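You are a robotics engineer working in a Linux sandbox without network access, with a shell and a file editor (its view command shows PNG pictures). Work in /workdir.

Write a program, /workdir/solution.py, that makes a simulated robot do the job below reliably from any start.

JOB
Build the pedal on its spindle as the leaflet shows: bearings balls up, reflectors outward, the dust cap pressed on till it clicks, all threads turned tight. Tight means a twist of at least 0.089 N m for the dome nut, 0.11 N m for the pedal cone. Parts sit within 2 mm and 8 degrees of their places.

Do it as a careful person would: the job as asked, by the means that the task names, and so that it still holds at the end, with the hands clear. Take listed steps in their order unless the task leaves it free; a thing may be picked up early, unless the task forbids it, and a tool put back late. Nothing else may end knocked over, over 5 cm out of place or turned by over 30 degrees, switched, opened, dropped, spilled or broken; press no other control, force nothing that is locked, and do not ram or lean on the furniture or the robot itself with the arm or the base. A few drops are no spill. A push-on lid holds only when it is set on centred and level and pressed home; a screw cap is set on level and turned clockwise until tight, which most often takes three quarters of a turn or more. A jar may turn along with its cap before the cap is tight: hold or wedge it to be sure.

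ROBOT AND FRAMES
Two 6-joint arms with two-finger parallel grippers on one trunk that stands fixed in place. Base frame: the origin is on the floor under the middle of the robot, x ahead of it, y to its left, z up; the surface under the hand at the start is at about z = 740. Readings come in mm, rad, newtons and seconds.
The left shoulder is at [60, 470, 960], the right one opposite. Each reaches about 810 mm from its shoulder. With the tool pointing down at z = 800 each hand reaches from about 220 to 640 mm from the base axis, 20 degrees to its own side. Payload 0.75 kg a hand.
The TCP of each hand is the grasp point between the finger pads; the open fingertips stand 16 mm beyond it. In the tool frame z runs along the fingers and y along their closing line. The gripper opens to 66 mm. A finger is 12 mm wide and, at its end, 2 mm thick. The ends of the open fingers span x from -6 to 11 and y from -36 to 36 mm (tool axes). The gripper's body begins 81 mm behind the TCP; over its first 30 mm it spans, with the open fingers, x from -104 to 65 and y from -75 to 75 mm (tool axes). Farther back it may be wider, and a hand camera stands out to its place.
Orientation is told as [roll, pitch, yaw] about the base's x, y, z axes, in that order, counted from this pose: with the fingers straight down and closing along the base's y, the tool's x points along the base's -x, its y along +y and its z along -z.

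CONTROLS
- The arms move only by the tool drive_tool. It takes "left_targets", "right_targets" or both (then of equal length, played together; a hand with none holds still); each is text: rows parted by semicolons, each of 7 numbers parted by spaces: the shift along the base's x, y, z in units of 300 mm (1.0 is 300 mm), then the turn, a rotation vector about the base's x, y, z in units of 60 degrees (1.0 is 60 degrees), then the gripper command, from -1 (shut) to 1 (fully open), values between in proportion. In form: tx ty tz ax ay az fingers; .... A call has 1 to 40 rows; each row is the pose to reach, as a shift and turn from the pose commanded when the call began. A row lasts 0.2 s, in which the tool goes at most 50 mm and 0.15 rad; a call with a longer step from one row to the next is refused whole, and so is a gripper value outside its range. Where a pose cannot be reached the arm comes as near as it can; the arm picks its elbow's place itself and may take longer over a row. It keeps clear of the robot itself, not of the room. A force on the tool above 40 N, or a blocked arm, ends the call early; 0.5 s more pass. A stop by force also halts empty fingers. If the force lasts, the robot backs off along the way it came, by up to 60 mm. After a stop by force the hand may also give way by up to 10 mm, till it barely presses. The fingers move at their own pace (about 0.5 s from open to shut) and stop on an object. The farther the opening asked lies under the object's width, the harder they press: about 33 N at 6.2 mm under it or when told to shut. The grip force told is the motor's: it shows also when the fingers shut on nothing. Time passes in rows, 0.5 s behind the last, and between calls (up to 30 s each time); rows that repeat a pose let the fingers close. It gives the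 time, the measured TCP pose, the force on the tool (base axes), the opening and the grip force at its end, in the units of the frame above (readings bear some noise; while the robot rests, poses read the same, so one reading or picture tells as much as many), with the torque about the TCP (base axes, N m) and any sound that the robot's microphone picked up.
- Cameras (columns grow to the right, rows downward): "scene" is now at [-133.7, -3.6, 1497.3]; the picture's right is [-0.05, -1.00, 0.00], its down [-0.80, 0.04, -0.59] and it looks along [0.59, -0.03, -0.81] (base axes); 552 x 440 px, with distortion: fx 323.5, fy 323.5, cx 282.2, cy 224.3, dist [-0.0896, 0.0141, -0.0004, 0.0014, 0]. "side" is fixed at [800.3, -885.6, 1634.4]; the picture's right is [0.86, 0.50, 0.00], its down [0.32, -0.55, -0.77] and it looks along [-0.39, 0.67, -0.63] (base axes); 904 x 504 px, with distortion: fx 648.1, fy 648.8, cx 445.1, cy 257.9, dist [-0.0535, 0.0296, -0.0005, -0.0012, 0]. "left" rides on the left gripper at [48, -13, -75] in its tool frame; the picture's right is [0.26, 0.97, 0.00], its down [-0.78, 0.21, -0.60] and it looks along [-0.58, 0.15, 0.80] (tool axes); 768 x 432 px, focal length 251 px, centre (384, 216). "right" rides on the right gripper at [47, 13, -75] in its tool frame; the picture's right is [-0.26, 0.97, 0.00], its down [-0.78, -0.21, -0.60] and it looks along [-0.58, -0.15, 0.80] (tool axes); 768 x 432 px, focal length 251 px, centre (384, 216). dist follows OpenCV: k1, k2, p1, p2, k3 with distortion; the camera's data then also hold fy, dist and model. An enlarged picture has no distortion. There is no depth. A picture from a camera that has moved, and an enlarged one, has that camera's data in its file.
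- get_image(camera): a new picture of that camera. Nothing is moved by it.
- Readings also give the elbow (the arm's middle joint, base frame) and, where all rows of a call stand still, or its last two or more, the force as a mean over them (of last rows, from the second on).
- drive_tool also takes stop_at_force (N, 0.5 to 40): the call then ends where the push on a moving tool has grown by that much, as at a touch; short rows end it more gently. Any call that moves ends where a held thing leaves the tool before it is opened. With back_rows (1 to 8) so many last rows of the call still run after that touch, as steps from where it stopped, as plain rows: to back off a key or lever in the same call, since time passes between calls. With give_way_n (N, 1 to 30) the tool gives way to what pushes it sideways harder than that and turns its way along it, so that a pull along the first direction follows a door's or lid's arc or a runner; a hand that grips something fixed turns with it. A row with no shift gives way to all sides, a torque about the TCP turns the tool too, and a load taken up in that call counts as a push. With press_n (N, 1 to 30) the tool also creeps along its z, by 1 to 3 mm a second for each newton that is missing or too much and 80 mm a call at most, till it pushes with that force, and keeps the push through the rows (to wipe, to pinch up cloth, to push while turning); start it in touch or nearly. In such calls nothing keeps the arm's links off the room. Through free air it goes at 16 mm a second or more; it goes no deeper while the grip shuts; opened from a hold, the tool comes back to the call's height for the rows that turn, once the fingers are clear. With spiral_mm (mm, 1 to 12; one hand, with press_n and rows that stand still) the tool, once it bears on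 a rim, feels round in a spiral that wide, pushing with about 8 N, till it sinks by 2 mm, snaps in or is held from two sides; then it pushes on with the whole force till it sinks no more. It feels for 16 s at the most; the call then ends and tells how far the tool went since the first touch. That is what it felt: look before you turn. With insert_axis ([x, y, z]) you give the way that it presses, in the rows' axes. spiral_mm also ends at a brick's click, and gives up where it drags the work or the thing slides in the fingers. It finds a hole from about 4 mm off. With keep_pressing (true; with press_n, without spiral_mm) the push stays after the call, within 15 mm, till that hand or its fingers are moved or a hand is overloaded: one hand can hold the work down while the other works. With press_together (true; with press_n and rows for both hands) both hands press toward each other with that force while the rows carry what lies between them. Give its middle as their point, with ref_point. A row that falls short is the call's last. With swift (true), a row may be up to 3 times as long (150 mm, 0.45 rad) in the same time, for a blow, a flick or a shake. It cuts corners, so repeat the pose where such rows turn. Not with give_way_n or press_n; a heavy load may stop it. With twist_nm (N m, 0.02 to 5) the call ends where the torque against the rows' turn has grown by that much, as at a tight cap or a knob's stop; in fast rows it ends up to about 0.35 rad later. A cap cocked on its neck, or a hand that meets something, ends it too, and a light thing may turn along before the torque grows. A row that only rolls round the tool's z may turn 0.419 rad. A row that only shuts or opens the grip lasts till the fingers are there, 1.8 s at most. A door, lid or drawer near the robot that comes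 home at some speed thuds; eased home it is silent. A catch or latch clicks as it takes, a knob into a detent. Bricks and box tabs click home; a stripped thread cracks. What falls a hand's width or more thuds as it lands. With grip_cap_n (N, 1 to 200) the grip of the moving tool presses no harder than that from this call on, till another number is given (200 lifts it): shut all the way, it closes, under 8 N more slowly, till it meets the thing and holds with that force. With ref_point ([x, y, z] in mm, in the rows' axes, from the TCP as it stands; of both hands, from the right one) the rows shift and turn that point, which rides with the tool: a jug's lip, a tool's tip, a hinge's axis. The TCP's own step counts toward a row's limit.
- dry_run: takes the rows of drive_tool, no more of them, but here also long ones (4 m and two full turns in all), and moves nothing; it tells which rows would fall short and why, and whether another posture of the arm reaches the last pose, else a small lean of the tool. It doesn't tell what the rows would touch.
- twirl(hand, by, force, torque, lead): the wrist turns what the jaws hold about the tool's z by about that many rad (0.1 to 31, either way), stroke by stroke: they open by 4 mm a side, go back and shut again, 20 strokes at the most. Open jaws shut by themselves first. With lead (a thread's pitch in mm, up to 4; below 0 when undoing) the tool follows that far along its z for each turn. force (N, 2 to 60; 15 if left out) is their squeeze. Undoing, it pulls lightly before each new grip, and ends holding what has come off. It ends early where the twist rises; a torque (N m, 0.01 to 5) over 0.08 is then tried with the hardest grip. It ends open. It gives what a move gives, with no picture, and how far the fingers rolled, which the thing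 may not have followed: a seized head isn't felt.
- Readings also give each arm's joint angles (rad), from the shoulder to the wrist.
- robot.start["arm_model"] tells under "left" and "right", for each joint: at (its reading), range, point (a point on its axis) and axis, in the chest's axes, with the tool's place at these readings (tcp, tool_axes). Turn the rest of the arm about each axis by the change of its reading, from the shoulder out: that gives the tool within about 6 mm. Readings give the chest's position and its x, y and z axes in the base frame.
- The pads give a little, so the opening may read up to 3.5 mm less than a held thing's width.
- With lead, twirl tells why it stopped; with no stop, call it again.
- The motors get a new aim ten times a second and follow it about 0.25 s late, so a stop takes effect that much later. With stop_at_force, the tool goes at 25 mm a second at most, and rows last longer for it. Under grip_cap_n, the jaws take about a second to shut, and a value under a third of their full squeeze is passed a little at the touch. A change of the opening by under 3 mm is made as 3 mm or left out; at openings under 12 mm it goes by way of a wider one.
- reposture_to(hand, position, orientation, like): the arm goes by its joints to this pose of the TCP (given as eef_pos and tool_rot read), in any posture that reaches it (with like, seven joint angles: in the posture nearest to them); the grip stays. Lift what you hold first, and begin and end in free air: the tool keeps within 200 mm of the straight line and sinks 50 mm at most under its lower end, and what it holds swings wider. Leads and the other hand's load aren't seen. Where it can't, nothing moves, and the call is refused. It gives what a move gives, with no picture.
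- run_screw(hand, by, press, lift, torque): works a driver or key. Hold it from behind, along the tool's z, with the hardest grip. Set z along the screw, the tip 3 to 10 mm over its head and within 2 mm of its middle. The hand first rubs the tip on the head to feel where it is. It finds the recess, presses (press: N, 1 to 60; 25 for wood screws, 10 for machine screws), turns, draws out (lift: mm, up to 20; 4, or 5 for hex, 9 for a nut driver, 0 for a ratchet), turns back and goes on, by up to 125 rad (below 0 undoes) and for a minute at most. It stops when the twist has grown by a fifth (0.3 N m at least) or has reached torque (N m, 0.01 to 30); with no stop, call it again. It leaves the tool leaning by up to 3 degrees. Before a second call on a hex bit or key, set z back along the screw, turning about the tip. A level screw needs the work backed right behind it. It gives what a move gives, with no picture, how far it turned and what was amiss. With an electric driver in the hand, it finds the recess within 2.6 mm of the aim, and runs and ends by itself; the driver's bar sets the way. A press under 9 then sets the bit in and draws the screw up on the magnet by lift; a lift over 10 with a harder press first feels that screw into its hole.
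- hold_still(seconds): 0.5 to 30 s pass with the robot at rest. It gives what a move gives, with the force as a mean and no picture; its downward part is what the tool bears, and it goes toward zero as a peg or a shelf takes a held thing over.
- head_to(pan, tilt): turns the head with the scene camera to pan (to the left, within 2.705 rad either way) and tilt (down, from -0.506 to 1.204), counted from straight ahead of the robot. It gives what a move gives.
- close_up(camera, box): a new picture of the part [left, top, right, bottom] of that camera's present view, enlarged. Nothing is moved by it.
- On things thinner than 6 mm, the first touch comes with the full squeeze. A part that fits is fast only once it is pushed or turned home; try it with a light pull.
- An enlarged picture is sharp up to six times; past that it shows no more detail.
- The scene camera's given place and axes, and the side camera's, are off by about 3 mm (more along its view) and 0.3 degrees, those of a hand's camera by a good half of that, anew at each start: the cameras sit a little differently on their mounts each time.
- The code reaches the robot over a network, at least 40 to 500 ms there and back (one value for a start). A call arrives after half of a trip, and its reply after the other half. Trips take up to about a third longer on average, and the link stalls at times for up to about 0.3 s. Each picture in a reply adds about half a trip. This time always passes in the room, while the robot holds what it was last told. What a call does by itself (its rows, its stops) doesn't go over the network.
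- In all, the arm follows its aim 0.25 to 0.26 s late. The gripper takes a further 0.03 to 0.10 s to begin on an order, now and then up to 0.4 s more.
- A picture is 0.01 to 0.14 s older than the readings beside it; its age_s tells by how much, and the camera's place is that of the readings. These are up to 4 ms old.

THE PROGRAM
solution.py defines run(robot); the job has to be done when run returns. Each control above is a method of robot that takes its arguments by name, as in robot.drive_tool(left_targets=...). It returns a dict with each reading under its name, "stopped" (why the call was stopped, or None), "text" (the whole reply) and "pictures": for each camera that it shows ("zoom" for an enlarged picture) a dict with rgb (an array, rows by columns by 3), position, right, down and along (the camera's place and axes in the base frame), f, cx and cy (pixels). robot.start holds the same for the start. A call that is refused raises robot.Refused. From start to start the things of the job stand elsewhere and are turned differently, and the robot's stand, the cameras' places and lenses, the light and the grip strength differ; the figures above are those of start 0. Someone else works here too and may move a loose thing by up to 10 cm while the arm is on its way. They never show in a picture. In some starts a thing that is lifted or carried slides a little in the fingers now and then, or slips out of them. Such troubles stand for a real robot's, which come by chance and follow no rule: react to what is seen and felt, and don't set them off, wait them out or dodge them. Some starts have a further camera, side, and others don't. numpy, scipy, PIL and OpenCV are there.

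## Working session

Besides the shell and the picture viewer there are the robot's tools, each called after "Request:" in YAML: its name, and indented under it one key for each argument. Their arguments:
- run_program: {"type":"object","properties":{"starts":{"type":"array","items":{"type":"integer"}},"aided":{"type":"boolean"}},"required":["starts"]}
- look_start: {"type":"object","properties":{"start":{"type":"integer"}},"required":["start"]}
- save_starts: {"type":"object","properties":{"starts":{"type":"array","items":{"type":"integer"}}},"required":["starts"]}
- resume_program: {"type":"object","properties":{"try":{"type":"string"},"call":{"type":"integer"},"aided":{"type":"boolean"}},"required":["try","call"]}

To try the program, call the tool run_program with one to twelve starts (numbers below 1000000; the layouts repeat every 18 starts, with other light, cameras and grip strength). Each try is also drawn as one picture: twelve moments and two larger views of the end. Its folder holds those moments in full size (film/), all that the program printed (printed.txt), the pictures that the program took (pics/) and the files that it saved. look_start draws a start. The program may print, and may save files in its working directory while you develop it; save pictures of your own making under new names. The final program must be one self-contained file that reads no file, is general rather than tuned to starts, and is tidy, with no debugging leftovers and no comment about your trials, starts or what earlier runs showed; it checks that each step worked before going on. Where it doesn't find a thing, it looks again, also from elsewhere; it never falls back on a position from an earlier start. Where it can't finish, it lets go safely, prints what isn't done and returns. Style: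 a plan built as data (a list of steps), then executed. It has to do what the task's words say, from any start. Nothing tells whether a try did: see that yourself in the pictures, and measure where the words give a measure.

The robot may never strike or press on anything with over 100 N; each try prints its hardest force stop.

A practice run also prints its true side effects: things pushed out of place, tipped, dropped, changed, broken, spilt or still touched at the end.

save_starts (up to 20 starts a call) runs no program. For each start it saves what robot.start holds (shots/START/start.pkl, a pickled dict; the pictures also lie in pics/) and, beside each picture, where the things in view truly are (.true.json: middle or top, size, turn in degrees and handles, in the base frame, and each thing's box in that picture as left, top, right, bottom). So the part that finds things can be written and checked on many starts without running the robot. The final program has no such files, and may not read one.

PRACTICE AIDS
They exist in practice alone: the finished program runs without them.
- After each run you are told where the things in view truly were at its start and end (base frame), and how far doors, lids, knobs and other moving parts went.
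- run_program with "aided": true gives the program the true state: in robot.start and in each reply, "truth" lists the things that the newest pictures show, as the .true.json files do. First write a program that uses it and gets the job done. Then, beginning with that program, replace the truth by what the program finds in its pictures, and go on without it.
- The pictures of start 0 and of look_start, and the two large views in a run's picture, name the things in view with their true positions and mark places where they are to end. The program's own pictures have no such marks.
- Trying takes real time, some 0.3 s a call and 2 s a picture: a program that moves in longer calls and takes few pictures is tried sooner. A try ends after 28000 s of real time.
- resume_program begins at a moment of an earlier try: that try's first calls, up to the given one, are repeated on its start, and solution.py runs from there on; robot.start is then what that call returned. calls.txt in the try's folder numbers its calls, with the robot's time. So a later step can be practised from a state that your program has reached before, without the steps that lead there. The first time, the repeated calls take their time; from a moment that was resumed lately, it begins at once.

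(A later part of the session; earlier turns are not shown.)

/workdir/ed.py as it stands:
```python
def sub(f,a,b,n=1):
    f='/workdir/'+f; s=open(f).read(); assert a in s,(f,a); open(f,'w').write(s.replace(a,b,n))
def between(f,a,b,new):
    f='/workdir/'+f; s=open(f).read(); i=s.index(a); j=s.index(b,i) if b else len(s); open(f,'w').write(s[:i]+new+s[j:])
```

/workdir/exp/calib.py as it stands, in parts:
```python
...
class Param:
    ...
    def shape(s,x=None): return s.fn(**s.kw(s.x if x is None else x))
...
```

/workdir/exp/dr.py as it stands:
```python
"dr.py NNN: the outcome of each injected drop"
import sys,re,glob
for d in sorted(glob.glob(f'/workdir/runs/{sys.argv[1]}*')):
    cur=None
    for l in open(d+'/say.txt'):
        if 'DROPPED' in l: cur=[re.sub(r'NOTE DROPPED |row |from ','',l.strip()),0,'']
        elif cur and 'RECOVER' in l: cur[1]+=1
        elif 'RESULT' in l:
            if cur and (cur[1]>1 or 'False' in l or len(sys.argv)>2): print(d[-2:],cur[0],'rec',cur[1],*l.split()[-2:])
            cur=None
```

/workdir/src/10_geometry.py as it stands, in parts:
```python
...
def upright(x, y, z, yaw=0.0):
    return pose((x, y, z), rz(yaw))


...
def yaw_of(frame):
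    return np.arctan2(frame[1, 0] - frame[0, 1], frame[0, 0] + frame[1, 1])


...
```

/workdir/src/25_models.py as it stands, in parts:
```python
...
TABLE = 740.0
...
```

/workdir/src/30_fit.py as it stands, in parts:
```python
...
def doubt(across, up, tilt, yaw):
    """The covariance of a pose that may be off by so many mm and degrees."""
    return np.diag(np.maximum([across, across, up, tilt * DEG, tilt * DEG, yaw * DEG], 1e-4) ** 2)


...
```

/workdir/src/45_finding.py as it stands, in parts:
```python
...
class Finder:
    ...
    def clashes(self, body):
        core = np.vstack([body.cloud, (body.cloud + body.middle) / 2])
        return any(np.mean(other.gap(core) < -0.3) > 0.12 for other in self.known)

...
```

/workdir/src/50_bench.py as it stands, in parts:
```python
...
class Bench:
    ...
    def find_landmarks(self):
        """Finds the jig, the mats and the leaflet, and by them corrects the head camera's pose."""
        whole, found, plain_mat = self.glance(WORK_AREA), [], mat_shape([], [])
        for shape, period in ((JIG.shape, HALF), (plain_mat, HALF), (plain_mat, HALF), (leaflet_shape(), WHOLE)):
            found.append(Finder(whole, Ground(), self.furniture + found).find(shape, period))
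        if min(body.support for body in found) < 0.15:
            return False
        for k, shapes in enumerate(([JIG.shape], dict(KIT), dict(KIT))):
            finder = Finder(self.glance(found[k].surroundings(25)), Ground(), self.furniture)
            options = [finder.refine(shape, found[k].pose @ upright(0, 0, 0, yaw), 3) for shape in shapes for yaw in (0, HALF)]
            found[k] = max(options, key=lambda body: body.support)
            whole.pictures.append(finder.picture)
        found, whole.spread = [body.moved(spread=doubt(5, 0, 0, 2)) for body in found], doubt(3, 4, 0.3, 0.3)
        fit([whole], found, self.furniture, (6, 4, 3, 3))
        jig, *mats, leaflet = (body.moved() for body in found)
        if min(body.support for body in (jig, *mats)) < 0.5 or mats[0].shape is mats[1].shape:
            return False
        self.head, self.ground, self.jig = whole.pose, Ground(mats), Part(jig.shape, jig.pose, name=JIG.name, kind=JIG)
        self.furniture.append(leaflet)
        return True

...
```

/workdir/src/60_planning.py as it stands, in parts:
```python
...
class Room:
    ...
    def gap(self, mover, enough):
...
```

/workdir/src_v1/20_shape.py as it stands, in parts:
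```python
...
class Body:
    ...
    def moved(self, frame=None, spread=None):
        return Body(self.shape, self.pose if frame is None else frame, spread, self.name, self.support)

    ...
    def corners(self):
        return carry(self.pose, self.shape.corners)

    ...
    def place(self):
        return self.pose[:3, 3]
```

```bash
cd /workdir && sed -n 340,644p src/70_skills.py
```

```text
        """Goes to look whether the part has stayed on the pedal."""
        self.move, self.seat, last = self.delivery, self.bench.jig.pose @ self.site, self.part.pose
        self.use(self.move.arm)
        self.travel(raised(self.seat, self.step.depth + 25) @ self.move.hold)
        if self.unseated(self.step.depth) == np.inf or not self.is_on(self.part.pose, 2):
            self.delivery, self.part.pose = None, last
        return bool(self.delivery)

    def inspect(self):
        """Looks at the held part and at what it goes on."""
        arm, bench = self.arm, self.bench
        held = arm.load.moved(arm.hand @ arm.load.pose)
        sight = bench.look(arm, bench.jig, np.vstack([held.surroundings(6), around(held.place - 8 * UP, 20)]))
        self.check_load(sight)
        guide, self.seat = bench.guide(self.step), bench.jig.pose @ self.site
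        if guide is not bench.jig:
            nominal = bench.jig.pose @ guide.seat
            last, guide.pose = guide.pose, nominal
            seen = bench.refit(sight, guide, doubt(0.5, 0.15, 0.2, 2))
            guide.pose = seen.pose if seen.support > 0.5 else last
            self.seat = guide.pose @ inverse(nominal) @ self.seat

    @property
    def offset(self):
        """How far the held part is from its seat."""
        return (self.arm.hand @ self.arm.load.pose - self.seat)[:3, 3]

    @property
    def steerable(self):
        """Whether the wrist stays bent, and so keeps all its freedoms, with the held part upright."""
        return self.arm.linkage.joints(raised(self.seat, self.offset[2]) @ inverse(self.arm.load.pose))[4] > 0.13

    def line_up(self, spot, aim):
        """Hovers just over a spot, told from the seat, until a look confirms the aim. Tells where it is headed."""
        arm = self.arm
        for again in range(4):
            above = arm.swung_up(shifted(self.seat, spot) @ inverse(arm.load.pose), arm.load.place, 3)
            if norm(arm.miss(above, arm.load.place)[:3]) > 4:
                expect(arm.glide(raised(above, 0.5)))
            if arm.settle(above, arm.load.place, aim * (1 + 0.3 * again), up=1.5) and again:
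                break
            self.inspect()
            if self.offset[2] < spot[2] - 2.2:
                break
        return (arm.swung_up(arm.hand, arm.load.place, spot[2] - self.offset[2]) @ arm.load.pose - self.seat)[:3, 3]

    def lowest(self):
        """How near to its seat the held part can be taken before the hand meets something."""
        hand, room = self.seat @ inverse(self.arm.load.pose), Room(self.bench)
        for level in np.arange(0, 22, 0.5):
            fingers, gripper = room.gaps(raised(hand, level), self.move.grip.width)
            if fingers > 0.3 and gripper > 5:
                break
        return level

    def backs_off(self):
        """Lifts the held part a little, and tells whether it came; a tight fit does not."""
        start = self.arm.hand
        expect(self.arm.glide(raised(start, 6), free=False))
        return (self.arm.hand - start)[2, 3] > 2.5

    def pass_gate(self, gate):
        """Takes the held part down past an edge on which it could catch. Tells whether the hand can go on with it."""
        arm, height, misses = self.arm, gate.z - self.step.z, []
        centres_itself = gate is not self.step.gates[0] and self.part.kind.tries
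        while len(misses) < (centres_itself or 10) and self.steerable:
            headed = self.line_up(likeliest_hole(misses) + height * UP, gate.aim)
            if self.lowest() > height:
                return False
            arm.dip(arm.load.place, self.offset[2] - height + min(4.5, height))
            self.inspect()
            aside, past = norm(self.offset[:2]), height - self.offset[2]
            if aside < 1.8 and self.part.kind.threaded or aside < 2.5 and past > max(2.2, 1.3 + aside):
                return True
            misses.append(headed)
            if len(misses) == centres_itself or not self.backs_off():
                return False
        if centres_itself:
            return False
        raise Trouble(f"the {self.part.name} would not go on")

    def descend(self, level):
        """Lowers the held part, in stages too short to strip it from the fingers. Tells whether it got this low."""
        arm, stuck = self.arm, 0
        for _ in range(25):
            if self.offset[2] < level + 1.2 or stuck > 1:
                break
            stage = max(self.offset[2] - 11, level - 0.7)
            expect(arm.glide(raised(self.seat, stage) @ inverse(arm.load.pose), 4, free=False, push=-1.5 * UP))
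            if self.offset[2] > stage + 5:
                stuck = 0 if self.backs_off() else stuck + 1
                self.inspect()
            elif stage < level:
                break
        return self.offset[2] < level + 5

    def engage(self):
        """Brings the held part over its place and past the gates. Tells whether the hand can go on with it."""
        step = self.step
        self.travel(raised(self.bench.jig.pose @ self.site, step.depth + 22) @ inverse(self.arm.load.pose))
        self.inspect()
        for gate in step.gates:
            level = gate.z - step.z + 7
            if gate is not step.gates[0] and self.offset[2] > level + 6:
                if not self.descend(level):
                    return False
                self.inspect()
            if not self.pass_gate(gate):
                return False
        return True

    def put_on(self):
        if self.engage() and not self.part.kind.tight:
            self.descend(self.lowest())
        self.height = max(self.offset[2], 0)
        self.release()

    def push_down(self, goal):
        """Takes the hand straight down to the goal, pushing the harder the more it is held up, and firmly at last."""
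        arm, force, stalls = self.arm, 0.0, 0
        for _ in range(50):
            height = (arm.hand - goal)[2, 3]
            stage = max(height - min(9, HARDEST_PUSH + 4 - force), -1)
            arm.glide(raised(goal, stage), 4, free=False, push=-min(force + 6 * (height < 1), HARDEST_PUSH) * UP)
            reached = (arm.hand - goal)[2, 3]
            stalls = stalls + 1 if force == HARDEST_PUSH and reached > height - 0.3 else 0
            if self.pressed(height) or stalls == 2:
                return
            force = np.clip(force + np.clip(0.7 * (reached - stage - 0.5), -5, 5) + 2 * (stage < 0), 0, HARDEST_PUSH)

    def pressed(self, height):
        return height < 1

    def tamp(self):
        """Presses the part home with the fingertips, and tells how far short of that they stayed."""
        move = Planner(self.bench, self.part).tamping(self.seat, self.arm)
        goal, tip = move.goal @ move.hold, carry(inverse(move.hold), move.grip.point)
        self.use(move.arm)
        arm = self.arm
        arm.opening = move.opening + 6
        if norm(arm.miss(goal, tip) * [1, 1, 0, 30, 30, 30]) > 5:
            self.travel(raised(goal, self.height + 25))
            self.bench.look(arm, self.bench.jig)
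        expect(arm.glide(raised(goal, self.height + 5)))
        self.bench.look(arm, self.bench.jig, around(carry(arm.hand, tip), 25))
        arm.settle(raised(goal, self.height + 5), tip, across=0.7, up=2)
        arm.set_fingers(move.grip.width)
        self.push_down(goal)
        short = max(0, -arm.miss(goal, tip)[2])
        expect(arm.glide(raised(arm.hand, 6), free=False, opening=move.opening + 12))
        self.withdraw(20)
        return short

    def unseated(self, height):
        """Looks how far the part is from its seat; it may have stayed this high above it, and askew."""
        bench, part, fits = self.bench, self.part, []
        part.pose, askew = raised(self.seat, height / 2), np.clip(30 / part.shape.bounds[0][2], 2, 14)
        sight = bench.look(self.arm, bench.jig, part.surroundings(10 + height / 2))
        starts = [(level, np.zeros(3)) for level in np.arange(0, height + 1.5, 3)]
        starts += [(height - 3, 0.7 * heading(yaw)) for yaw in CLOCK[::2] if askew == 14 and height > 3]
        for level, tilt in starts:
            part.pose = raised(self.seat, level) @ pose(axes=turn(tilt))
            body = bench.refit(sight, part, doubt(0.5, 1.5, askew if level else 2, 4), 4 if part.kind is NUT else 1)
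            colour = 0.45 if level else 0.3 if body.support < 0.72 else 0.08       # steel may mirror the table
            if body.support > 0.5 and sight.likeness(body, bench.bodies(part)) > colour:
                fits.append((body.support + 0.07 * (not level) - 0.1 * norm(tilt), body))
        part.pose = self.seat
        if not fits:
            return np.inf
        part.adopt(max(fits, key=lambda entry: entry[0])[1])
        miss = difference(part.pose, self.seat)
        return norm(miss[:5] * [0.6, 0.6, 1 if miss[2] > 0 else 0.5, 12, 12])

    def finish(self):
        if self.height < self.part.kind.drop + 8 and not self.part.kind.tight:
            self.withdraw(25)
            if self.unseated(self.height) < 1.3 and self.pressed(0):
                return
        for _ in range(3):
            felt, seen = self.tamp(), self.unseated(3)
            if (2 * felt + seen) / 3 < 1.5:
                return
            if seen == np.inf:
                break
            self.height = felt
        raise Trouble(f"the {self.part.name} is not in its seat")


class Snapper(Fitter):
    """Fits a part that clicks when it is home."""

    def put_on(self):
        for arm in self.bench.arms:
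            arm.sounds = ""
        super().put_on()

    def pressed(self, height):
        return any(sound in arm.sounds for arm in self.bench.arms for sound in ("snap", "click"))

    def finish(self):
        super().finish()
        if not self.pressed(0):
            print(f"{self.step.title}: it is in its seat and was pressed hard, but no click was heard")


class Screwer(Fitter):
    """Fits a threaded part and turns it tight. One whose ends look alike may take only the other way up."""

    turns = 0.0         # that the part has been given
    taken_at = None     # the hand's reading when it last took the part

    @property
    def loose(self):
        """An opening in which the fingers turn freely about the part."""
        return 2 * self.part.kind.radius + 5.5

    @property
    def holds_fast(self):
        """Whether the part sits squarely in the fingers and is not working its way out of them."""
        arm = self.arm
        return bool(arm.load) and abs(arm.gap + 1 - self.move.grip.width) < 1.3 and norm((arm.told - self.taken_at)[:2, 3]) < 2.2

    def put_on(self):
        self.engage()
        self.height = self.offset[2]

    def regrip(self):
        """Lets the part go, turns the wrist back and takes the part again."""
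        arm, bench, part, centred = self.arm, self.bench, self.part, self.arm.hand
        hold = pose(self.move.grip.point, self.move.hold[:3, :3]) @ inverse(pose(PAD_AXIS))
        self.release(self.loose)
        if norm((centred - self.seat)[:2, 3]) > 2.8:
            self.withdraw(18)
        else:
            arm.settle(raised(centred, 0.5), across=1.5, up=2, tilt=2)
        expect(arm.roll(-SIXTH * ((arm.q[5] + STROKE_END + 0.1) // SIXTH)))
        for _ in range(2):
            part.pose = upright(*self.seat[:2, 3], part.place[2], yaw_of(part.pose))
            seen = bench.refit(bench.look(arm, bench.jig, part.surroundings(10)), part, doubt(0.7, 1, 1, 5), 3)
            if seen.support < FOUND:
                raise Trouble(f"the {part.name} came off its thread")
            alike = (upright(*seen.place, yaw_of(seen.pose) + yaw) for yaw in np.arange(0, WHOLE, part.kind.period or DEG))
            part.pose = min(alike, key=lambda frame: norm((frame @ hold - arm.hand)[:3, :3]))
            hand = part.pose @ hold
            if (arm.hand - hand)[2, 3] < 9:
                break
            expect(arm.glide(raised(hand, 6)))
        arm.settle(hand, across=0.6, up=0.7)
        arm.set_fingers(self.move.grip.width - (4 if part.kind.period else 9))
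        arm.part, arm.load = part, part.moved(inverse(arm.hand) @ part.pose)

    def stroke(self):
        """Turns the held part as far as the wrist goes, slowly and firmly near its seat. Tells whether it met resistance."""
        arm, start, resisted = self.arm, self.arm.q[5], False
        pace, limit, opening = (0.04, 0.12, 0) if self.offset[2] < 2 else (0.3, 0.07, arm.opening)
        arm.set_fingers(opening, bearing=6)
        while arm.q[5] < STROKE_END - 0.1 and self.holds_fast and not resisted:
            angle = min(STROKE_END - arm.q[5], 21.5 * pace)
            resisted = arm.roll(angle, pace, THREAD_PITCH * angle / WHOLE, twist_nm=limit) or arm.twist > limit + 0.07
        self.turns += (arm.q[5] - start) / WHOLE
        return resisted

    def tighten(self):
        """Turns on in small steps with the hardest grip, and tells whether the wrist then bears the step's twist."""
        arm, felt = self.arm, [0.1]
        arm.set_fingers(0, bearing=6)
        while len(felt) < 15 and self.holds_fast:
            arm.roll(np.clip(0.2 * (self.step.twist - felt[-1]), 0.012, 0.035))
            felt.append(arm.twist)
            if np.mean(felt[-2:]) > self.step.twist:
                return True
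        return False

    def turn_home(self):
        """Turns the part until it has borne the twist in two grips running. Tells whether it did."""
        self.turns, borne = 0.0, 0
        for _ in range(28):
            self.taken_at = self.arm.told
            if self.holds_fast:
                borne = borne + 1 if (borne or self.stroke()) and self.offset[2] < 3 and self.tighten() else 0
            if borne == 2 or self.turns > self.step.turns + 1.7 and not borne:
                break
            self.regrip()
        return borne == 2

    def take_off(self):
        """Lifts off a part that found no thread, and leaves it on the table to be turned over."""
        self.regrip()
        expect(self.arm.glide(raised(self.arm.hand, 25), 3, free=False))
        self.inspect()
        self.part.inverted = self.carrying
        self.unload()

    def finish(self):
        part = self.part
        if not self.turn_home():
            if part.kind.reversible and self.offset[2] < 3:
                self.take_off()
            raise Trouble(f"the {part.name} would not turn tight")
        self.release(self.loose)
        self.withdraw(25)
        if self.unseated(0) > 1.8:
            raise Trouble(f"the {part.name} is not in its seat")
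```

```bash
cd /workdir && sed -n 95,362p src/40_arm.py
```

```text
        here = self.real(told)
        return np.array([difference(self.real(told, self.errors + step), here) for step in np.diag(self.SPREAD / 100)]).T * 100 / self.SPREAD

    def foresee(self, told):
        """The real pose, and its covariance, after the arm has come to this reading."""
        q = self.joints(told)
        kept = np.r_[np.ones(19), np.full(6, np.exp(-0.05 - norm(q - self.posture)))]
        self.errors, self.posture = self.errors * kept, q
        self.doubt = self.doubt * np.outer(kept, kept) + np.diag((1 - kept ** 2) * self.SPREAD ** 2)
        rates = self._rates(told)
        return self.real(told), rates @ self.doubt @ rates.T

    def learn(self, told, real, covariance):
        before = self.errors
        for _ in range(2):
            rates = self._rates(told)
            gain = self.doubt @ rates.T @ np.linalg.inv(rates @ self.doubt @ rates.T + covariance)
            self.errors = before + gain @ (difference(real, self.real(told)) + rates @ (self.errors - before))
        self.doubt = self.doubt - gain @ rates @ self.doubt

    def strain(self, real):
        """A cost that grows as the wrist straightens or the joints near their limits, and is infinite past them."""
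        q = self.joints(real) - self.errors[:6]
        margins = np.minimum(q - JOINT_LOW, JOINT_HIGH - q)
        if margins.min() <= 0:
            return np.inf
        return np.exp(-margins / 0.12).sum() + 2 * np.exp(-(q[4] / 0.4) ** 2) + 0.06 * q[5] ** 2

    def eased(self, told, limit=590.0):
        """The pose, leant about the fingers as far as the arm needs to reach it."""
        for _ in range(40):
            wrist = self.wrist(told)
            if norm(wrist) <= limit + 0.5:
                break
            told = nudged(told, np.r_[0, 0, 0, unit(np.cross(told[:3, 2], wrist)) * min(0.1, (norm(wrist) - limit) / 200)])
        return told


class Bands:
    """Each joint sticks within a band about its aim. A filter learns where the bands lie."""

    # a stray of the commanded pose, the bands' middles, their half widths
    SPREAD = np.r_[np.zeros(6), np.array([1, 8, 5, 2, 3, 1, 0.6, 4, 2.5, 1.2, 1.2, 0.8]) / 1000]

    def __init__(self, linkage):
        self.linkage = linkage
        self.errors, self.doubt = np.zeros(12), np.diag(self.SPREAD ** 2)

    def aim(self, q, ways=0):
        """Where to aim joints that are to come to q in these directions, or to stay there."""
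        loads = self.linkage.loads(q)
        middle = loads * [0, 0.03, 0.006, 0.004, 0.004, 0] + self.errors[:6]
        half = [0.0024, 0.004, 0.006, 0.003, 0.0045, 0.0035] + abs(loads) * [0, 0.016, 0, 0, 0, 0] + self.errors[6:]
        return q - middle + ways * half

    def reset_stray(self, spread):
        self.doubt = block_diag(spread, self.doubt[6:, 6:])

    def learn(self, before, wanted, reached, ways):
        """Learns from a move through free air, and tells by which twist the commanded pose was off."""
        self.doubt += np.diag(self.SPREAD ** 2) * (0.004 + 0.2 * min(1, norm(wanted - before)))
        back, driven = np.linalg.pinv(self.linkage.jacobian(wanted)), abs(ways) == 1
        scatter = back @ doubt(0.35, 0.35, 0.09, 0.09) @ back.T + np.diag(self.SPREAD[6:12] / 3) ** 2
        miss = reached - wanted - 0.7 * np.sqrt(np.diag(scatter)) * ways * (ways * (reached - before) < 0.0005)
        rates = np.c_[back, np.eye(6), -np.diag(ways)][driven]
        expected = rates @ self.doubt @ rates.T + scatter[driven][:, driven]
        gain, limit = self.doubt @ rates.T @ np.linalg.inv(expected), 3 * np.sqrt(np.diag(expected))
        step = gain @ np.clip(miss[driven], -limit, limit)
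        self.errors = np.clip(self.errors + step[6:], -3.5 * self.SPREAD[6:], 3.5 * self.SPREAD[6:])
        self.doubt -= gain @ rates @ self.doubt
        return step[:6]


class Arm:
    """Moves one arm, allowing for its sag and friction."""

    def __init__(self, robot, name):
        self.robot, self.name, self.side = robot, name, 1 if name == "left" else -1
        self.linkage = Linkage((60, 470 * self.side, 960))
        self.sounds = ""
        self.note(robot.start)
        self.command = self.told
        self.lens = Picture(robot.start["pictures"][name])
        self.mount = self.told_mount = inverse(self.told) @ self.lens.told
        self.opening = FULL_OPENING
        self.bands = Bands(self.linkage)
        self.part = self.load = None        # what it holds, and its shape in the tool's axes
        self.home = pose((300, 480 * self.side, 1010), TOOL_DOWN)

    def read(self, key):
        return np.array(self.reply[f"{self.name}_{key}"], float)

    def note(self, reply):
        self.reply = reply
        self.sounds += str(reply.get("heard") or "")
        self.told = pose(self.read("eef_pos"), Rotation.from_euler("xyz", self.read("tool_rot")).as_matrix() @ TOOL_DOWN)

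    @property
    def q(self):
        return self.linkage.joints(self.told)

    @property
    def hand(self):
        return self.linkage.real(self.told)

    @property
    def gap(self):
        return float(self.read("finger_gap"))

    @property
    def twist(self):
        """The torque with which the wrist turns clockwise."""
        return -self.read("wrist_torque") @ self.told[:3, 2]

    def go_home(self):
        self.command = self.home
        self.bands.reset_stray(doubt(0, 0, 0, 0))
        self.note(self.robot.reposture_to(hand=self.name, position=list(self.home[:3, 3]), orientation=[0, 0, 0]))

    def take_over(self):
        """After a stop, the arm is aimed about where it stays put."""
        self.command = self.linkage.forward(self.bands.aim(self.q))
        self.bands.reset_stray(doubt(2, 4, 0.5, 0.3))

    def drive(self, frames, opening=None, turn=0.147, **options):
        """Commands these poses in turn, then the opening. Tells why the arm stopped early, if it did."""
        dense, last = [], self.command
        for frame in frames:
            step = difference(frame, last)
            count = int(max(norm(step[:3]) / 49, norm(step[3:]) / turn)) + 1
            dense += [(nudged(last, step * (k + 1) / count), self.opening) for k in range(count)]
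            last = frame
        if opening is not None:
            self.opening = float(np.clip(opening, 0, FULL_OPENING))
            dense.append((dense[-1][0], self.opening))
        for first in range(0, len(dense), 40):
            chunk = dense[first:first + 40]
            rows = [[*difference(frame, self.command) / np.repeat([300, 60 * DEG], 3), 2 * gap / FULL_OPENING - 1] for frame, gap in chunk]
            text = "; ".join(" ".join(f"{value:.6f}" for value in row) for row in rows)
            self.note(self.robot.drive_tool(**{f"{self.name}_targets": text}, **options))
            self.command = chunk[-1][0]
            stopped = self.reply["stopped"] or next((key for key in self.reply if "out of reach" in key), None)
            if stopped:
                self.take_over()
                return stopped
        return None

    def follow(self, path, free=True, push=(0, 0, 0), **options):
        """Takes the joints along the path, against a push in N; free tells that nothing is touched on the way."""
        path = np.vstack([self.q, path])
        ways = np.clip(np.diff(path, axis=0) / 0.0003, -1, 1)
        if len(path) > 2:
            ways = np.vstack([0.8 * ways[0], ways])
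        aims = [self.bands.aim(q, way) + COMPLIANCE * (np.array(push) @ self.linkage.jacobian(q, (0, 0, FINGER_TIP))[:3])
                for q, way in zip(path[-len(ways):], ways)]
        stopped = self.drive([self.linkage.forward(q) for q in aims], **options)
        if free and not stopped:
            self.command = nudged(self.command, self.bands.learn(path[0], path[-1], self.q, ways[-1]))
        return stopped

    def route(self, *goals):
        """The joints' path for a quick move by way of these poses."""
        linkage, path = self.linkage, [self.q]
        for goal in goals:
            start, end = path[-1], linkage.joints(linkage.eased(linkage.to_tell(linkage.eased(goal, 594)), 596))
            frames = linkage.forward(start), linkage.forward(end)
            count = int(max(norm(frames[1][:3, 3] - frames[0][:3, 3]) / 32, max(abs(end - start)) / 0.13)) + 1
            for share in np.arange(1, count + 1) / count:
                frame = linkage.forward(start + share * (end - start))
                frame[:3, 3] = frames[0][:3, 3] + share * (frames[1][:3, 3] - frames[0][:3, 3])
                path.append(linkage.joints(linkage.eased(frame, 596)))
        path.insert(-1, 0.2 * path[-2] + 0.8 * path[-1])
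        return path[1:]

    def glide(self, goal, pace=5.0, **options):
        """A slow, straight move; the pace is in mm a row."""
        start = self.hand
        way = difference(goal, start)
        count = int(max(norm(way[:3]), 150 * norm(way[3:])) / pace) + 1
        frames = [nudged(start, way * (k + 1) / count) for k in range(count)]
        return self.follow([self.linkage.joints(self.linkage.eased(self.linkage.to_tell(frame), 597)) for frame in frames], **options)

    def miss(self, goal, point):
        """The twist about a point of the hand that would bring the hand to the goal."""
        return difference(goal @ pose(point), self.hand @ pose(point))

    def trim(self, wanted, rates):
        """One small step with as few joints as will do, since each that moves adds its own scatter."""
        steps = []
        for count in range(1, 7):
            for chosen in map(list, itertools.combinations(range(6), count)):
                step = np.zeros(6)
                step[chosen] = np.linalg.lstsq(rates[:, chosen], wanted, rcond=None)[0]
                steps.append((np.sum((rates @ step - wanted) ** 2) + 0.35 * (count + (2 in chosen)), step))
        return self.follow([self.q + min(steps, key=lambda option: option[0])[1]])

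    def settle(self, goal, point=(0, 0, FINGER_TIP), across=0.6, up=0.8, tilt=0.9, tries=14):
        """Steps until a point of the hand is where the goal puts it; up counts along the shoulder's swing.

        Tells whether it was there from the first.
        """
        scale = np.diag(1 / np.array([across, across, up, tilt * DEG, tilt * DEG, 0.7 * DEG]))
        swing = self.linkage.jacobian(self.q, point)[:3, 1]
        scale[:2, 2] = -swing[:2] / swing[2] / across
        places = []
        for attempt in range(tries):
            shares = scale @ self.miss(goal, point)
            if max(norm(shares[:2]), abs(shares[2]), norm(shares[3:])) < 1 + 0.05 * attempt:
                return attempt == 0
            places.append(self.told[:3, 3])
            if attempt > 4 and np.ptp(places[-6:], axis=0).max() < 0.4:
                break
            expect(self.trim(shares, scale @ self.linkage.jacobian(self.q, point)))
        return False

    def swung_up(self, hand, point, height):
        """The hand's pose when the shoulder alone has raised a point of it by this height."""
        q = self.linkage.joints(hand)
        q[1] += height / self.linkage.jacobian(q, point)[2, 1]
        return self.linkage.forward(q)

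    def dip(self, point, depth):
        """Lowers a point of the hand by the shoulder alone, which keeps it best on its line. If held up, it pushes lightly."""
        level = carry(self.told, point)[2] - depth
        for more in (0.5, 3.0):
            left = carry(self.told, point)[2] - level
            if left > 1.5:
                expect(self.follow([self.linkage.joints(self.swung_up(self.told, point, -(left + more) * k / 3)) for k in (1, 2, 3)], free=False))

    def roll(self, angle, pace=0.4, sink=0.0, **options):
        """Turns the wrist alone, clockwise, by so many rad a row; the hand may sink as it turns."""
        count = int(abs(angle) / pace) + 1
        frames = [self.command @ pose((0, 0, share * sink), rz(share * angle)) for share in np.arange(1, count + 1) / count]
        return self.drive(frames, turn=pace, **options)

    def set_fingers(self, opening, bearing=0.0):
        """Relaxes the joints first, or the fingers' jolt would set them sliding. The hand may bear down with so many N."""
        for _ in range(3):
            if not self.follow([self.q], free=False, push=-bearing * UP, opening=opening):
                return

    def picture(self, points=None):
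        """A picture from the hand's camera, enlarged on these points if any are given."""
        if points is None:
            picture = Picture(self.robot.get_image(camera=self.name)["pictures"][self.name])
        else:
            picture = enlarged(self.robot, self.name, self.lens, carry(inverse(self.hand @ self.mount), points))
        told = picture.told @ inverse(self.told_mount)
        if norm(difference(told, self.told) * [1, 1, 1, 100, 100, 100]) > 0.7:
            self.told = told
        return picture

    def sight(self, pictures):
        """The hand camera's pictures, from where it is thought to be."""
        hand, covariance = self.linkage.foresee(self.told)
        riders = [body.moved(inverse(self.mount) @ body.pose) for body in fingers_at(self.gap) + [self.load] if body]
        return Sight(pictures, hand @ self.mount, doubt_at(covariance, hand[:3, :3] @ self.mount[:3, 3]), riders)

    def align_camera(self):
        """Finds by the fingers' edges how the camera sits on the hand."""
        picture = self.picture(carry(self.hand, [(0, side * (self.gap / 2 + 17), 0) for side in FINGERS]))
        view = self.told_mount[:3, 2]
        spread = doubt(1.1, 1.1, 0.1, 0.1) + block_diag(6 * np.outer(view, view), np.zeros((3, 3)))
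        sight = Sight([picture], self.told_mount, spread)
        if settle_on(sight, fingers_at(self.gap), sight) > 0.7:
            self.mount = sight.pose
```

```bash
cd /workdir && cat > _e.py <<'EOF'
from ed import *
sub('src/50_bench.py','''        found, whole.spread = [body.moved(spread=doubt(5, 0, 0, 2)) for body in found], doubt(3, 4, 0.3, 0.3)
''','''        levelled = [upright(*body.place[:2], TABLE - body.shape.corners[:, 2].min(), yaw_of(body.pose)) for body in found]
        found = [body.moved(frame, doubt(5, 0, 0, 2)) for body, frame in zip(found, levelled)]
        whole.spread = doubt(3, 4, 0.3, 0.3)
''')
sub('src/45_finding.py','other.gap(core) < -0.3','other.gap(core) < -0.8')
EOF
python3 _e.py
cd exp; python3 dr.py 046 | cut -c1-220 | grep -v " ok$" | head -70; grep -n "not where" ../runs/046_start13[13]/say.txt | head
```

```text
14 [547] tread block 9/16 [346 74 980] rec 4 True 228
14 [1195] bearing 1/16 [442 -294 830] rec 6 False 100
16 [339] tread block 3/7 [401 151 830] rec 2 True 243
16 [1031] bearing 13/15 [305 7 910] rec 6 False 187
18 [84] seal 8/11 [343 -28 910] rec 6 False 147
18 [233] bearing 7/12 [349 -88 912] rec 2 True 70
18 [1059] bearing 11/14 [348 -35 909] rec 6 False 86
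20 [76] seal 5/11 [338 -93 911] rec 4 True 184
20 [319] studded plate 5/7 [408 392 838] rec 2 True 94
20 [1031] bearing 12/15 [318 -23 909] rec 6 False 102
20 [1130] cone 13/24 [319 -173 909] rec 2 True 95
20 [1227] dust cap 13/14 [307 -1 912] rec 6 False 293
22 [139] seal 2/10 [453 -93 858] rec 6 False 181
22 [612] tread block 1/35 [371 227 875] rec 2 True 315
25 [119] seal 6/11 [429 -82 913] rec 6 False 261
25 [721] reflector 14/19 [414 -111 932] rec 2 True 179
25 [958] outer plate 1/29 [398 326 830] rec 2 True 132
25 [1086] washer 1/13 [499 -233 836] rec 3 True 111
25 [1378] bearing 13/15 [363 -32 910] rec 6 False 184
27 [101] seal 5/7 [382 -133 797] rec 3 True 137
27 [367] barrel 3/7 [535 150 836] rec 4 True 140
27 [838] washer 6/7 [358 -250 798] rec 4 True 255
27 [1734] bearing 8/15 [381 -144 910] rec 6 False 100
29 [1042] dust cap 13/14 [357 -5 911] rec 6 False 207
31 [487] reflector 6/7 [610 -173 846] rec 4 True 243
33 [74] seal 8/11 [327 -27 910] rec 6 False 204
33 [1064] cone 20/24 [513 -413 911] rec 5 False 252
37 [600] reflector 6/7 [449 -250 844] rec 3 True 156
41 [461] reflector 16/22 [346 88 952] rec 6 False 145
../runs/046_start131/say.txt:565:[504] TROUBLE the reflector is not where it was
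../runs/046_start131/say.txt:566:[504] PRINT fit the first reflector: the reflector is not where it was
../runs/046_start131/say.txt:592:[526] TROUBLE the reflector is not where it was
../runs/046_start131/say.txt:593:[526] PRINT fit the first reflector: the reflector is not where it was
../runs/046_start131/say.txt:654:[587] TROUBLE the reflector is not where it was
../runs/046_start131/say.txt:655:[587] PRINT fit the first reflector: the reflector is not where it was
../runs/046_start131/say.txt:1094:[983] TROUBLE the dome nut is not where it was
../runs/046_start131/say.txt:1095:[983] PRINT screw on the first dome nut: the dome nut is not where it was
../runs/046_start133/say.txt:160:[107] TROUBLE the seal is not where it was
../runs/046_start133/say.txt:161:[107] PRINT fit the seal: the seal is not where it was
```

```bash
cd /workdir && cat exp/cut.sh; exp/cut.sh 046_start131 970 1000 | cut -c1-230 | head -40; grep -n "TROUBLE\|DROP" runs/046_start133/say.txt | tail -14 | cut -c1-200
```

```text
#!/bin/bash
# cut.sh RUN a b [drop-regex]: log lines of calls a..b
awk -F'[][]' -v a=$2 -v b=$3 '$2+0>=a && $2+0<=b' /workdir/runs/$1/say.txt | grep -vE "^ |${4:-look|inhand|refit}" | cut -c1-150
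[970]   >> off seat [-0.8 -0.3 4.4 -0.6 0.6 -0.5] gates [8.6] TRUE [-30 12 120] tilt 0 yaw -101
[971]   fingers 23.9 -> 24.2 0.1N [-0.1 0.1 -0.0 0.1 0.1 -0.1]
[972]   glide [-0.4 0.4 -1.5 -0.1 -0.2 -0.2] F [14 21 -2] 24.2
[974]   SEATED 0.1 from 4 washer 0.86 [-0.1 -0.2 -0.0 0.2 -0.0 0.0] TRUE [-30 12 115] tilt 0 yaw -101
[975]   travel [300 -480 1010] miss [-1 -0 -1 0 0 0] cpu 0.0
[976]   bands [0.1 -5.9 0.4 -0.8 -0.7 0.0 0.4 -1.4 3.0 -0.8 0.3 -1.8]
[976] NOTE RESULT 12 fit the second washer True 54
[976] ===== 13 screw on the first dome nut real 1600 cpu 221
[976] PLAN dome nut: right w13.1 pitch10 pick lean10 az-5 put lean10 az-0 at [360 0 740] final=False cost 3.7 cpu 4.4
[977]   bands [0.1 -5.9 0.4 -0.8 -0.7 0.0 0.4 -1.4 3.0 -0.8 0.3 -1.8]
[978]   travel [511 -88 833] miss [1 -0 0 -0 -0 -0] cpu 0.0
[981]   glide [-0.0 -0.1 -0.4 -0.0 -0.0 0.3] F [-16 -14 3] 21.2
[983] TROUBLE the dome nut is not where it was
[983] PRINT screw on the first dome nut: the dome nut is not where it was
[983] RECOVER 1 TRUE [128 -144 16] tilt 0 yaw 47
[984]   fingers 21.1 -> 21.2 0.1N [0.5 -0.4 0.4 0.0 -0.1 -0.1]
[985]   travel [300 -480 1010] miss [1 -1 1 -0 -0 -0] cpu 0.0
[986]   bands [-0.1 -5.7 1.4 1.8 0.5 0.4 0.4 -1.3 3.6 -1.1 -0.0 -1.2]
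[992] TRACK [0 0 0] [0 0 0] [0 0 0] jig at [425 105] -23 [([428.0, 102.0], -23.0)] [0.15, 0.2, 0.15, 0.16, 0.59, 0.6]
[993]   bands [-0.1 -5.7 1.4 1.8 0.5 0.4 0.4 -1.3 3.6 -1.1 -0.0 -1.2]
[994]   match dome nut 0.64 [553 -39 749] tilt 0
[994] PLAN dome nut: right w13.1 pitch-20 pick lean-20 az-119 put lean-20 az-60 at [360 0 740] final=False cost 5.1 cpu 4.3
[995]   bands [-0.1 -5.7 1.4 1.8 0.5 0.4 0.4 -1.3 3.6 -1.1 -0.0 -1.2]
[996]   travel [540 -64 828] miss [-0 1 0 -0 -0 -0] cpu 0.0
[999]   glide [-0.3 -0.9 -1.2 -0.0 0.3 -0.2] F [-17 -14 4] 21.2
1393:[1166] TROUBLE no way to take the cone was found
1398:[1169] TROUBLE no way to take the cone was found
1406:[1175] TROUBLE no way to take the cone was found
1412:[1178] TROUBLE no way to take the cone was found
1420:[1184] TROUBLE no way to take the cone was found
1425:[1187] TROUBLE no way to take the cone was found
1433:[1194] TROUBLE no way to take the cone was found
1438:[1197] TROUBLE no way to take the cone was found
1446:[1203] TROUBLE the cone could not be taken as it must go on
1464:[1221] TROUBLE the cone is not where it was
1513:[1273] TROUBLE no way to take the cone was found
1519:[1276] TROUBLE the cone is not where it was
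1540:[1299] NOTE DROPPED dust cap row 6/7 from [504 -185 797]
1542:[1299] TROUBLE test drop
```

```bash
cd /workdir && exp/cut.sh 046_start131 976 1003 xxx | cut -c1-230 | head -40; exp/cut.sh 046_start133 1020 1070 xxx | head -60; ls runs/046_start131/ov | grep -E "^09(7[89]|8[0-3])"
```

```text
[976]   bands [0.1 -5.9 0.4 -0.8 -0.7 0.0 0.4 -1.4 3.0 -0.8 0.3 -1.8]
[976] NOTE RESULT 12 fit the second washer True 54
[976] ===== 13 screw on the first dome nut real 1600 cpu 221
[976] PLAN dome nut: right w13.1 pitch10 pick lean10 az-5 put lean10 az-0 at [360 0 740] final=False cost 3.7 cpu 4.4
[977]   bands [0.1 -5.9 0.4 -0.8 -0.7 0.0 0.4 -1.4 3.0 -0.8 0.3 -1.8]
[978]   travel [511 -88 833] miss [1 -0 0 -0 -0 -0] cpu 0.0
[980]  look mat 0.81 [0.0 0.1 1.3 -0.2 -0.1 0.2]
[980]   refit dome nut 0.86 [-0.6 0.0 0.7 -0.1 -0.1 2.7]
[981]   glide [-0.0 -0.1 -0.4 -0.0 -0.0 0.3] F [-16 -14 3] 21.2
[983]  look mat 0.77 [0.8 0.3 -0.2 -0.1 -0.1 -0.1]
[983]   refit dome nut 0.06 [1.7 -1.0 0.1 -0.0 0.0 0.1]
[983] TROUBLE the dome nut is not where it was
[983] PRINT screw on the first dome nut: the dome nut is not where it was
[983] RECOVER 1 TRUE [128 -144 16] tilt 0 yaw 47
[984]   fingers 21.1 -> 21.2 0.1N [0.5 -0.4 0.4 0.0 -0.1 -0.1]
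[985]   travel [300 -480 1010] miss [1 -1 1 -0 -0 -0] cpu 0.0
[986]   bands [-0.1 -5.7 1.4 1.8 0.5 0.4 0.4 -1.3 3.6 -1.1 -0.0 -1.2]
[992] TRACK [0 0 0] [0 0 0] [0 0 0] jig at [425 105] -23 [([428.0, 102.0], -23.0)] [0.15, 0.2, 0.15, 0.16, 0.59, 0.6]
[993]   bands [-0.1 -5.7 1.4 1.8 0.5 0.4 0.4 -1.3 3.6 -1.1 -0.0 -1.2]
[994]   match dome nut 0.64 [553 -39 749] tilt 0
[994] PLAN dome nut: right w13.1 pitch-20 pick lean-20 az-119 put lean-20 az-60 at [360 0 740] final=False cost 5.1 cpu 4.3
[995]   bands [-0.1 -5.7 1.4 1.8 0.5 0.4 0.4 -1.3 3.6 -1.1 -0.0 -1.2]
[996]   travel [540 -64 828] miss [-0 1 0 -0 -0 -0] cpu 0.0
[998]  look mat 0.80 [0.6 -0.3 0.5 0.3 0.1 0.0]
[998]   refit dome nut 0.85 [0.1 -0.2 0.3 0.1 0.1 -6.1]
[999]   glide [-0.3 -0.9 -1.2 -0.0 0.3 -0.2] F [-17 -14 4] 21.2
[1001]  look mat 0.88 [0.1 0.1 -0.2 -0.1 -0.1 0.0]
[1001]   refit dome nut 0.91 [0.1 0.2 -0.0 -0.0 0.1 -0.0]
[1001]   settle 0 [0.1 -0.2 -2.9 0.0 0.5 -0.2]
[1002]   glide [-0.2 -0.0 0.1 -0.1 0.1 -0.1] F [-20 -15 2] 21.2
[1020]   settle 1 [0.5 1.5 -0.4 0.1 0.1 -0.2]
[1022]   fingers 28.9 -> 29.6 0.0N [-0.5 -0.7 0.0 -0.3 0.1 0.1]
[1023]   glide [-0.4 0.6 -0.1 0.1 0.2 -0.0] F [-2 -2 -9] 29.6
[1025]  look mat 0.76 [-0.2 0.2 0.0 -0.0 -0.0 0.1]
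[1025]   refit bearing 0.84 [-0.5 -0.8 -0.2 0.0 -0.0 0.0]
[1025]   PUT [327 -154 740] tilt 0 TRUE [22 -151 3] tilt 0 yaw 105
[1026]   travel [300 -480 1010] miss [-1 -2 1 0 0 -0] cpu 0.0
[1027]   bands [0.2 -1.7 2.3 0.8 -2.2 0.6 0.2 1.6 3.4 0.2 1.6 -0.8]
[1027] NOTE RESULT 15 fit the outer bearing True 56
[1027] ===== 16 screw on the cone real 1757 cpu 313
[1027] PLAN cone: right w21.4 pitch0 pick lean46 az70 put lean0 az-165 at [308 -4 860] final=True cost 2.7 cpu 0.1
[1028]   bands [0.2 -1.7 2.3 0.8 -2.2 0.6 0.2 1.6 3.4 0.2 1.6 -0.8]
[1029]   travel [535 -406 809] miss [1 -1 -1 -0 0 -1] cpu 0.0
[1031]  look mat 0.71 [1.6 -1.1 2.1 0.2 -0.1 0.3]
[1031]   refit cone 0.10 [-1.6 3.2 0.5 -0.1 0.3 0.3]
[1031]   match cone 0.14 [517 -282 761] tilt 88
[1031] TROUBLE the cone is not where it was
[1031] PRINT screw on the cone: the cone is not where it was
[1031] RECOVER 1 TRUE [210 -410 4] tilt 0 yaw -79
[1032]   fingers 41.4 -> 41.5 0.0N [0.1 -0.4 -0.1 -0.1 -0.1 -0.0]
[1033]   travel [300 -480 1010] miss [1 1 -1 0 0 -0] cpu 0.0
[1034]   bands [-0.3 -5.9 2.8 -2.0 1.6 -0.7 0.3 0.7 3.2 0.1 2.8 -1.7]
[1040] TRACK [0 0 0] [0 0 0] [0 0 0] jig at [308 -4] -105 [([315.0, -4.0], -105.0)] [0.14, 0.19, 0.44, 0.34, 0.61, 0.57]
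[1041]   bands [-0.3 -5.9 2.8 -2.0 1.6 -0.7 0.3 0.7 3.2 0.1 2.8 -1.7]
[1042]   match cone 0.86 [514 -414 740] tilt 0
[1042] PLAN cone: right w21.4 pitch0 pick lean0 az0 put lean0 az-165 at [308 -4 860] final=True cost -0.0 cpu 0.1
[1043]   bands [-0.3 -5.9 2.8 -2.0 1.6 -0.7 0.3 0.7 3.2 0.1 2.8 -1.7]
[1044]   travel [514 -414 823] miss [-0 -2 0 -0 0 -0] cpu 0.0
[1046]  look mat 0.84 [-0.1 0.1 -0.7 -0.1 0.1 -0.1]
[1046]   refit cone 0.70 [0.5 1.0 0.2 -0.0 0.1 -0.0]
[1047]   glide [0.6 0.7 0.8 -0.1 -0.1 0.1] F [3 1 5] 29.6
[1049]  look mat 0.71 [0.1 -0.5 -0.1 0.0 0.0 -0.0]
[1049]   refit cone 0.70 [-0.2 0.2 0.2 0.2 0.1 -0.0]
[1050]   settle 1 [0.5 -1.1 -0.5 0.0 0.0 -0.1]
[1051]   glide [-0.5 -2.2 -0.7 -0.3 0.2 -0.0] F [-15 -1 4] 29.6
[1053]  look mat 0.55 [-0.1 -0.2 -0.1 -0.0 -0.0 0.0]
[1053]   refit cone 0.71 [-0.0 0.1 -0.2 0.0 -0.0 -0.0]
[1058]   settle 5 [-0.2 -0.0 -0.4 -0.2 0.1 -0.2]
[1059]   fingers 12.4 -> 19.7 33.4N [-0.4 -0.5 0.0 -0.2 0.0 0.1]
[1060]   glide [-0.6 0.8 -0.3 -0.0 0.0 -0.0] F [2 1 -8] 19.7
[1061]   inhand cone 0.65 [-0.4 0.0 0.3 0.1 -0.4 -0.0] at [-0.1 0.0 19.1]
[1062]   ! drive_tool heard: thud | stopped in row 6 (right hand): the held thing left the tool; the commanded pose is now the measured one
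[1064] NOTE DROPPED cone row 20/24 from [513 -413 911]
[1064] TROUBLE test drop
[1064] PRINT screw on the cone: test drop
[1064] RECOVER 2 TRUE [145 -461 4] tilt 0 yaw 75
[1065]   fingers 29.4 -> 29.3 0.0N [0.1 0.7 0.1 0.2 -0.0 -0.0]
[1066]   glide [0.9 -0.2 2.5 0.0 -0.6 -0.2] F [-2 -0 -9] 29.3
[1067]   travel [300 -480 1010] miss [1 -0 2 -0 0 -0] cpu 0.0
[1068]   bands [0.9 -6.8 2.8 0.5 -0.2 -1.1 0.2 0.5 1.6 -2.2 1.0 -2.5]
0980_r.jpg
0980_w.jpg
0983_r.jpg
0983_w.jpg
```

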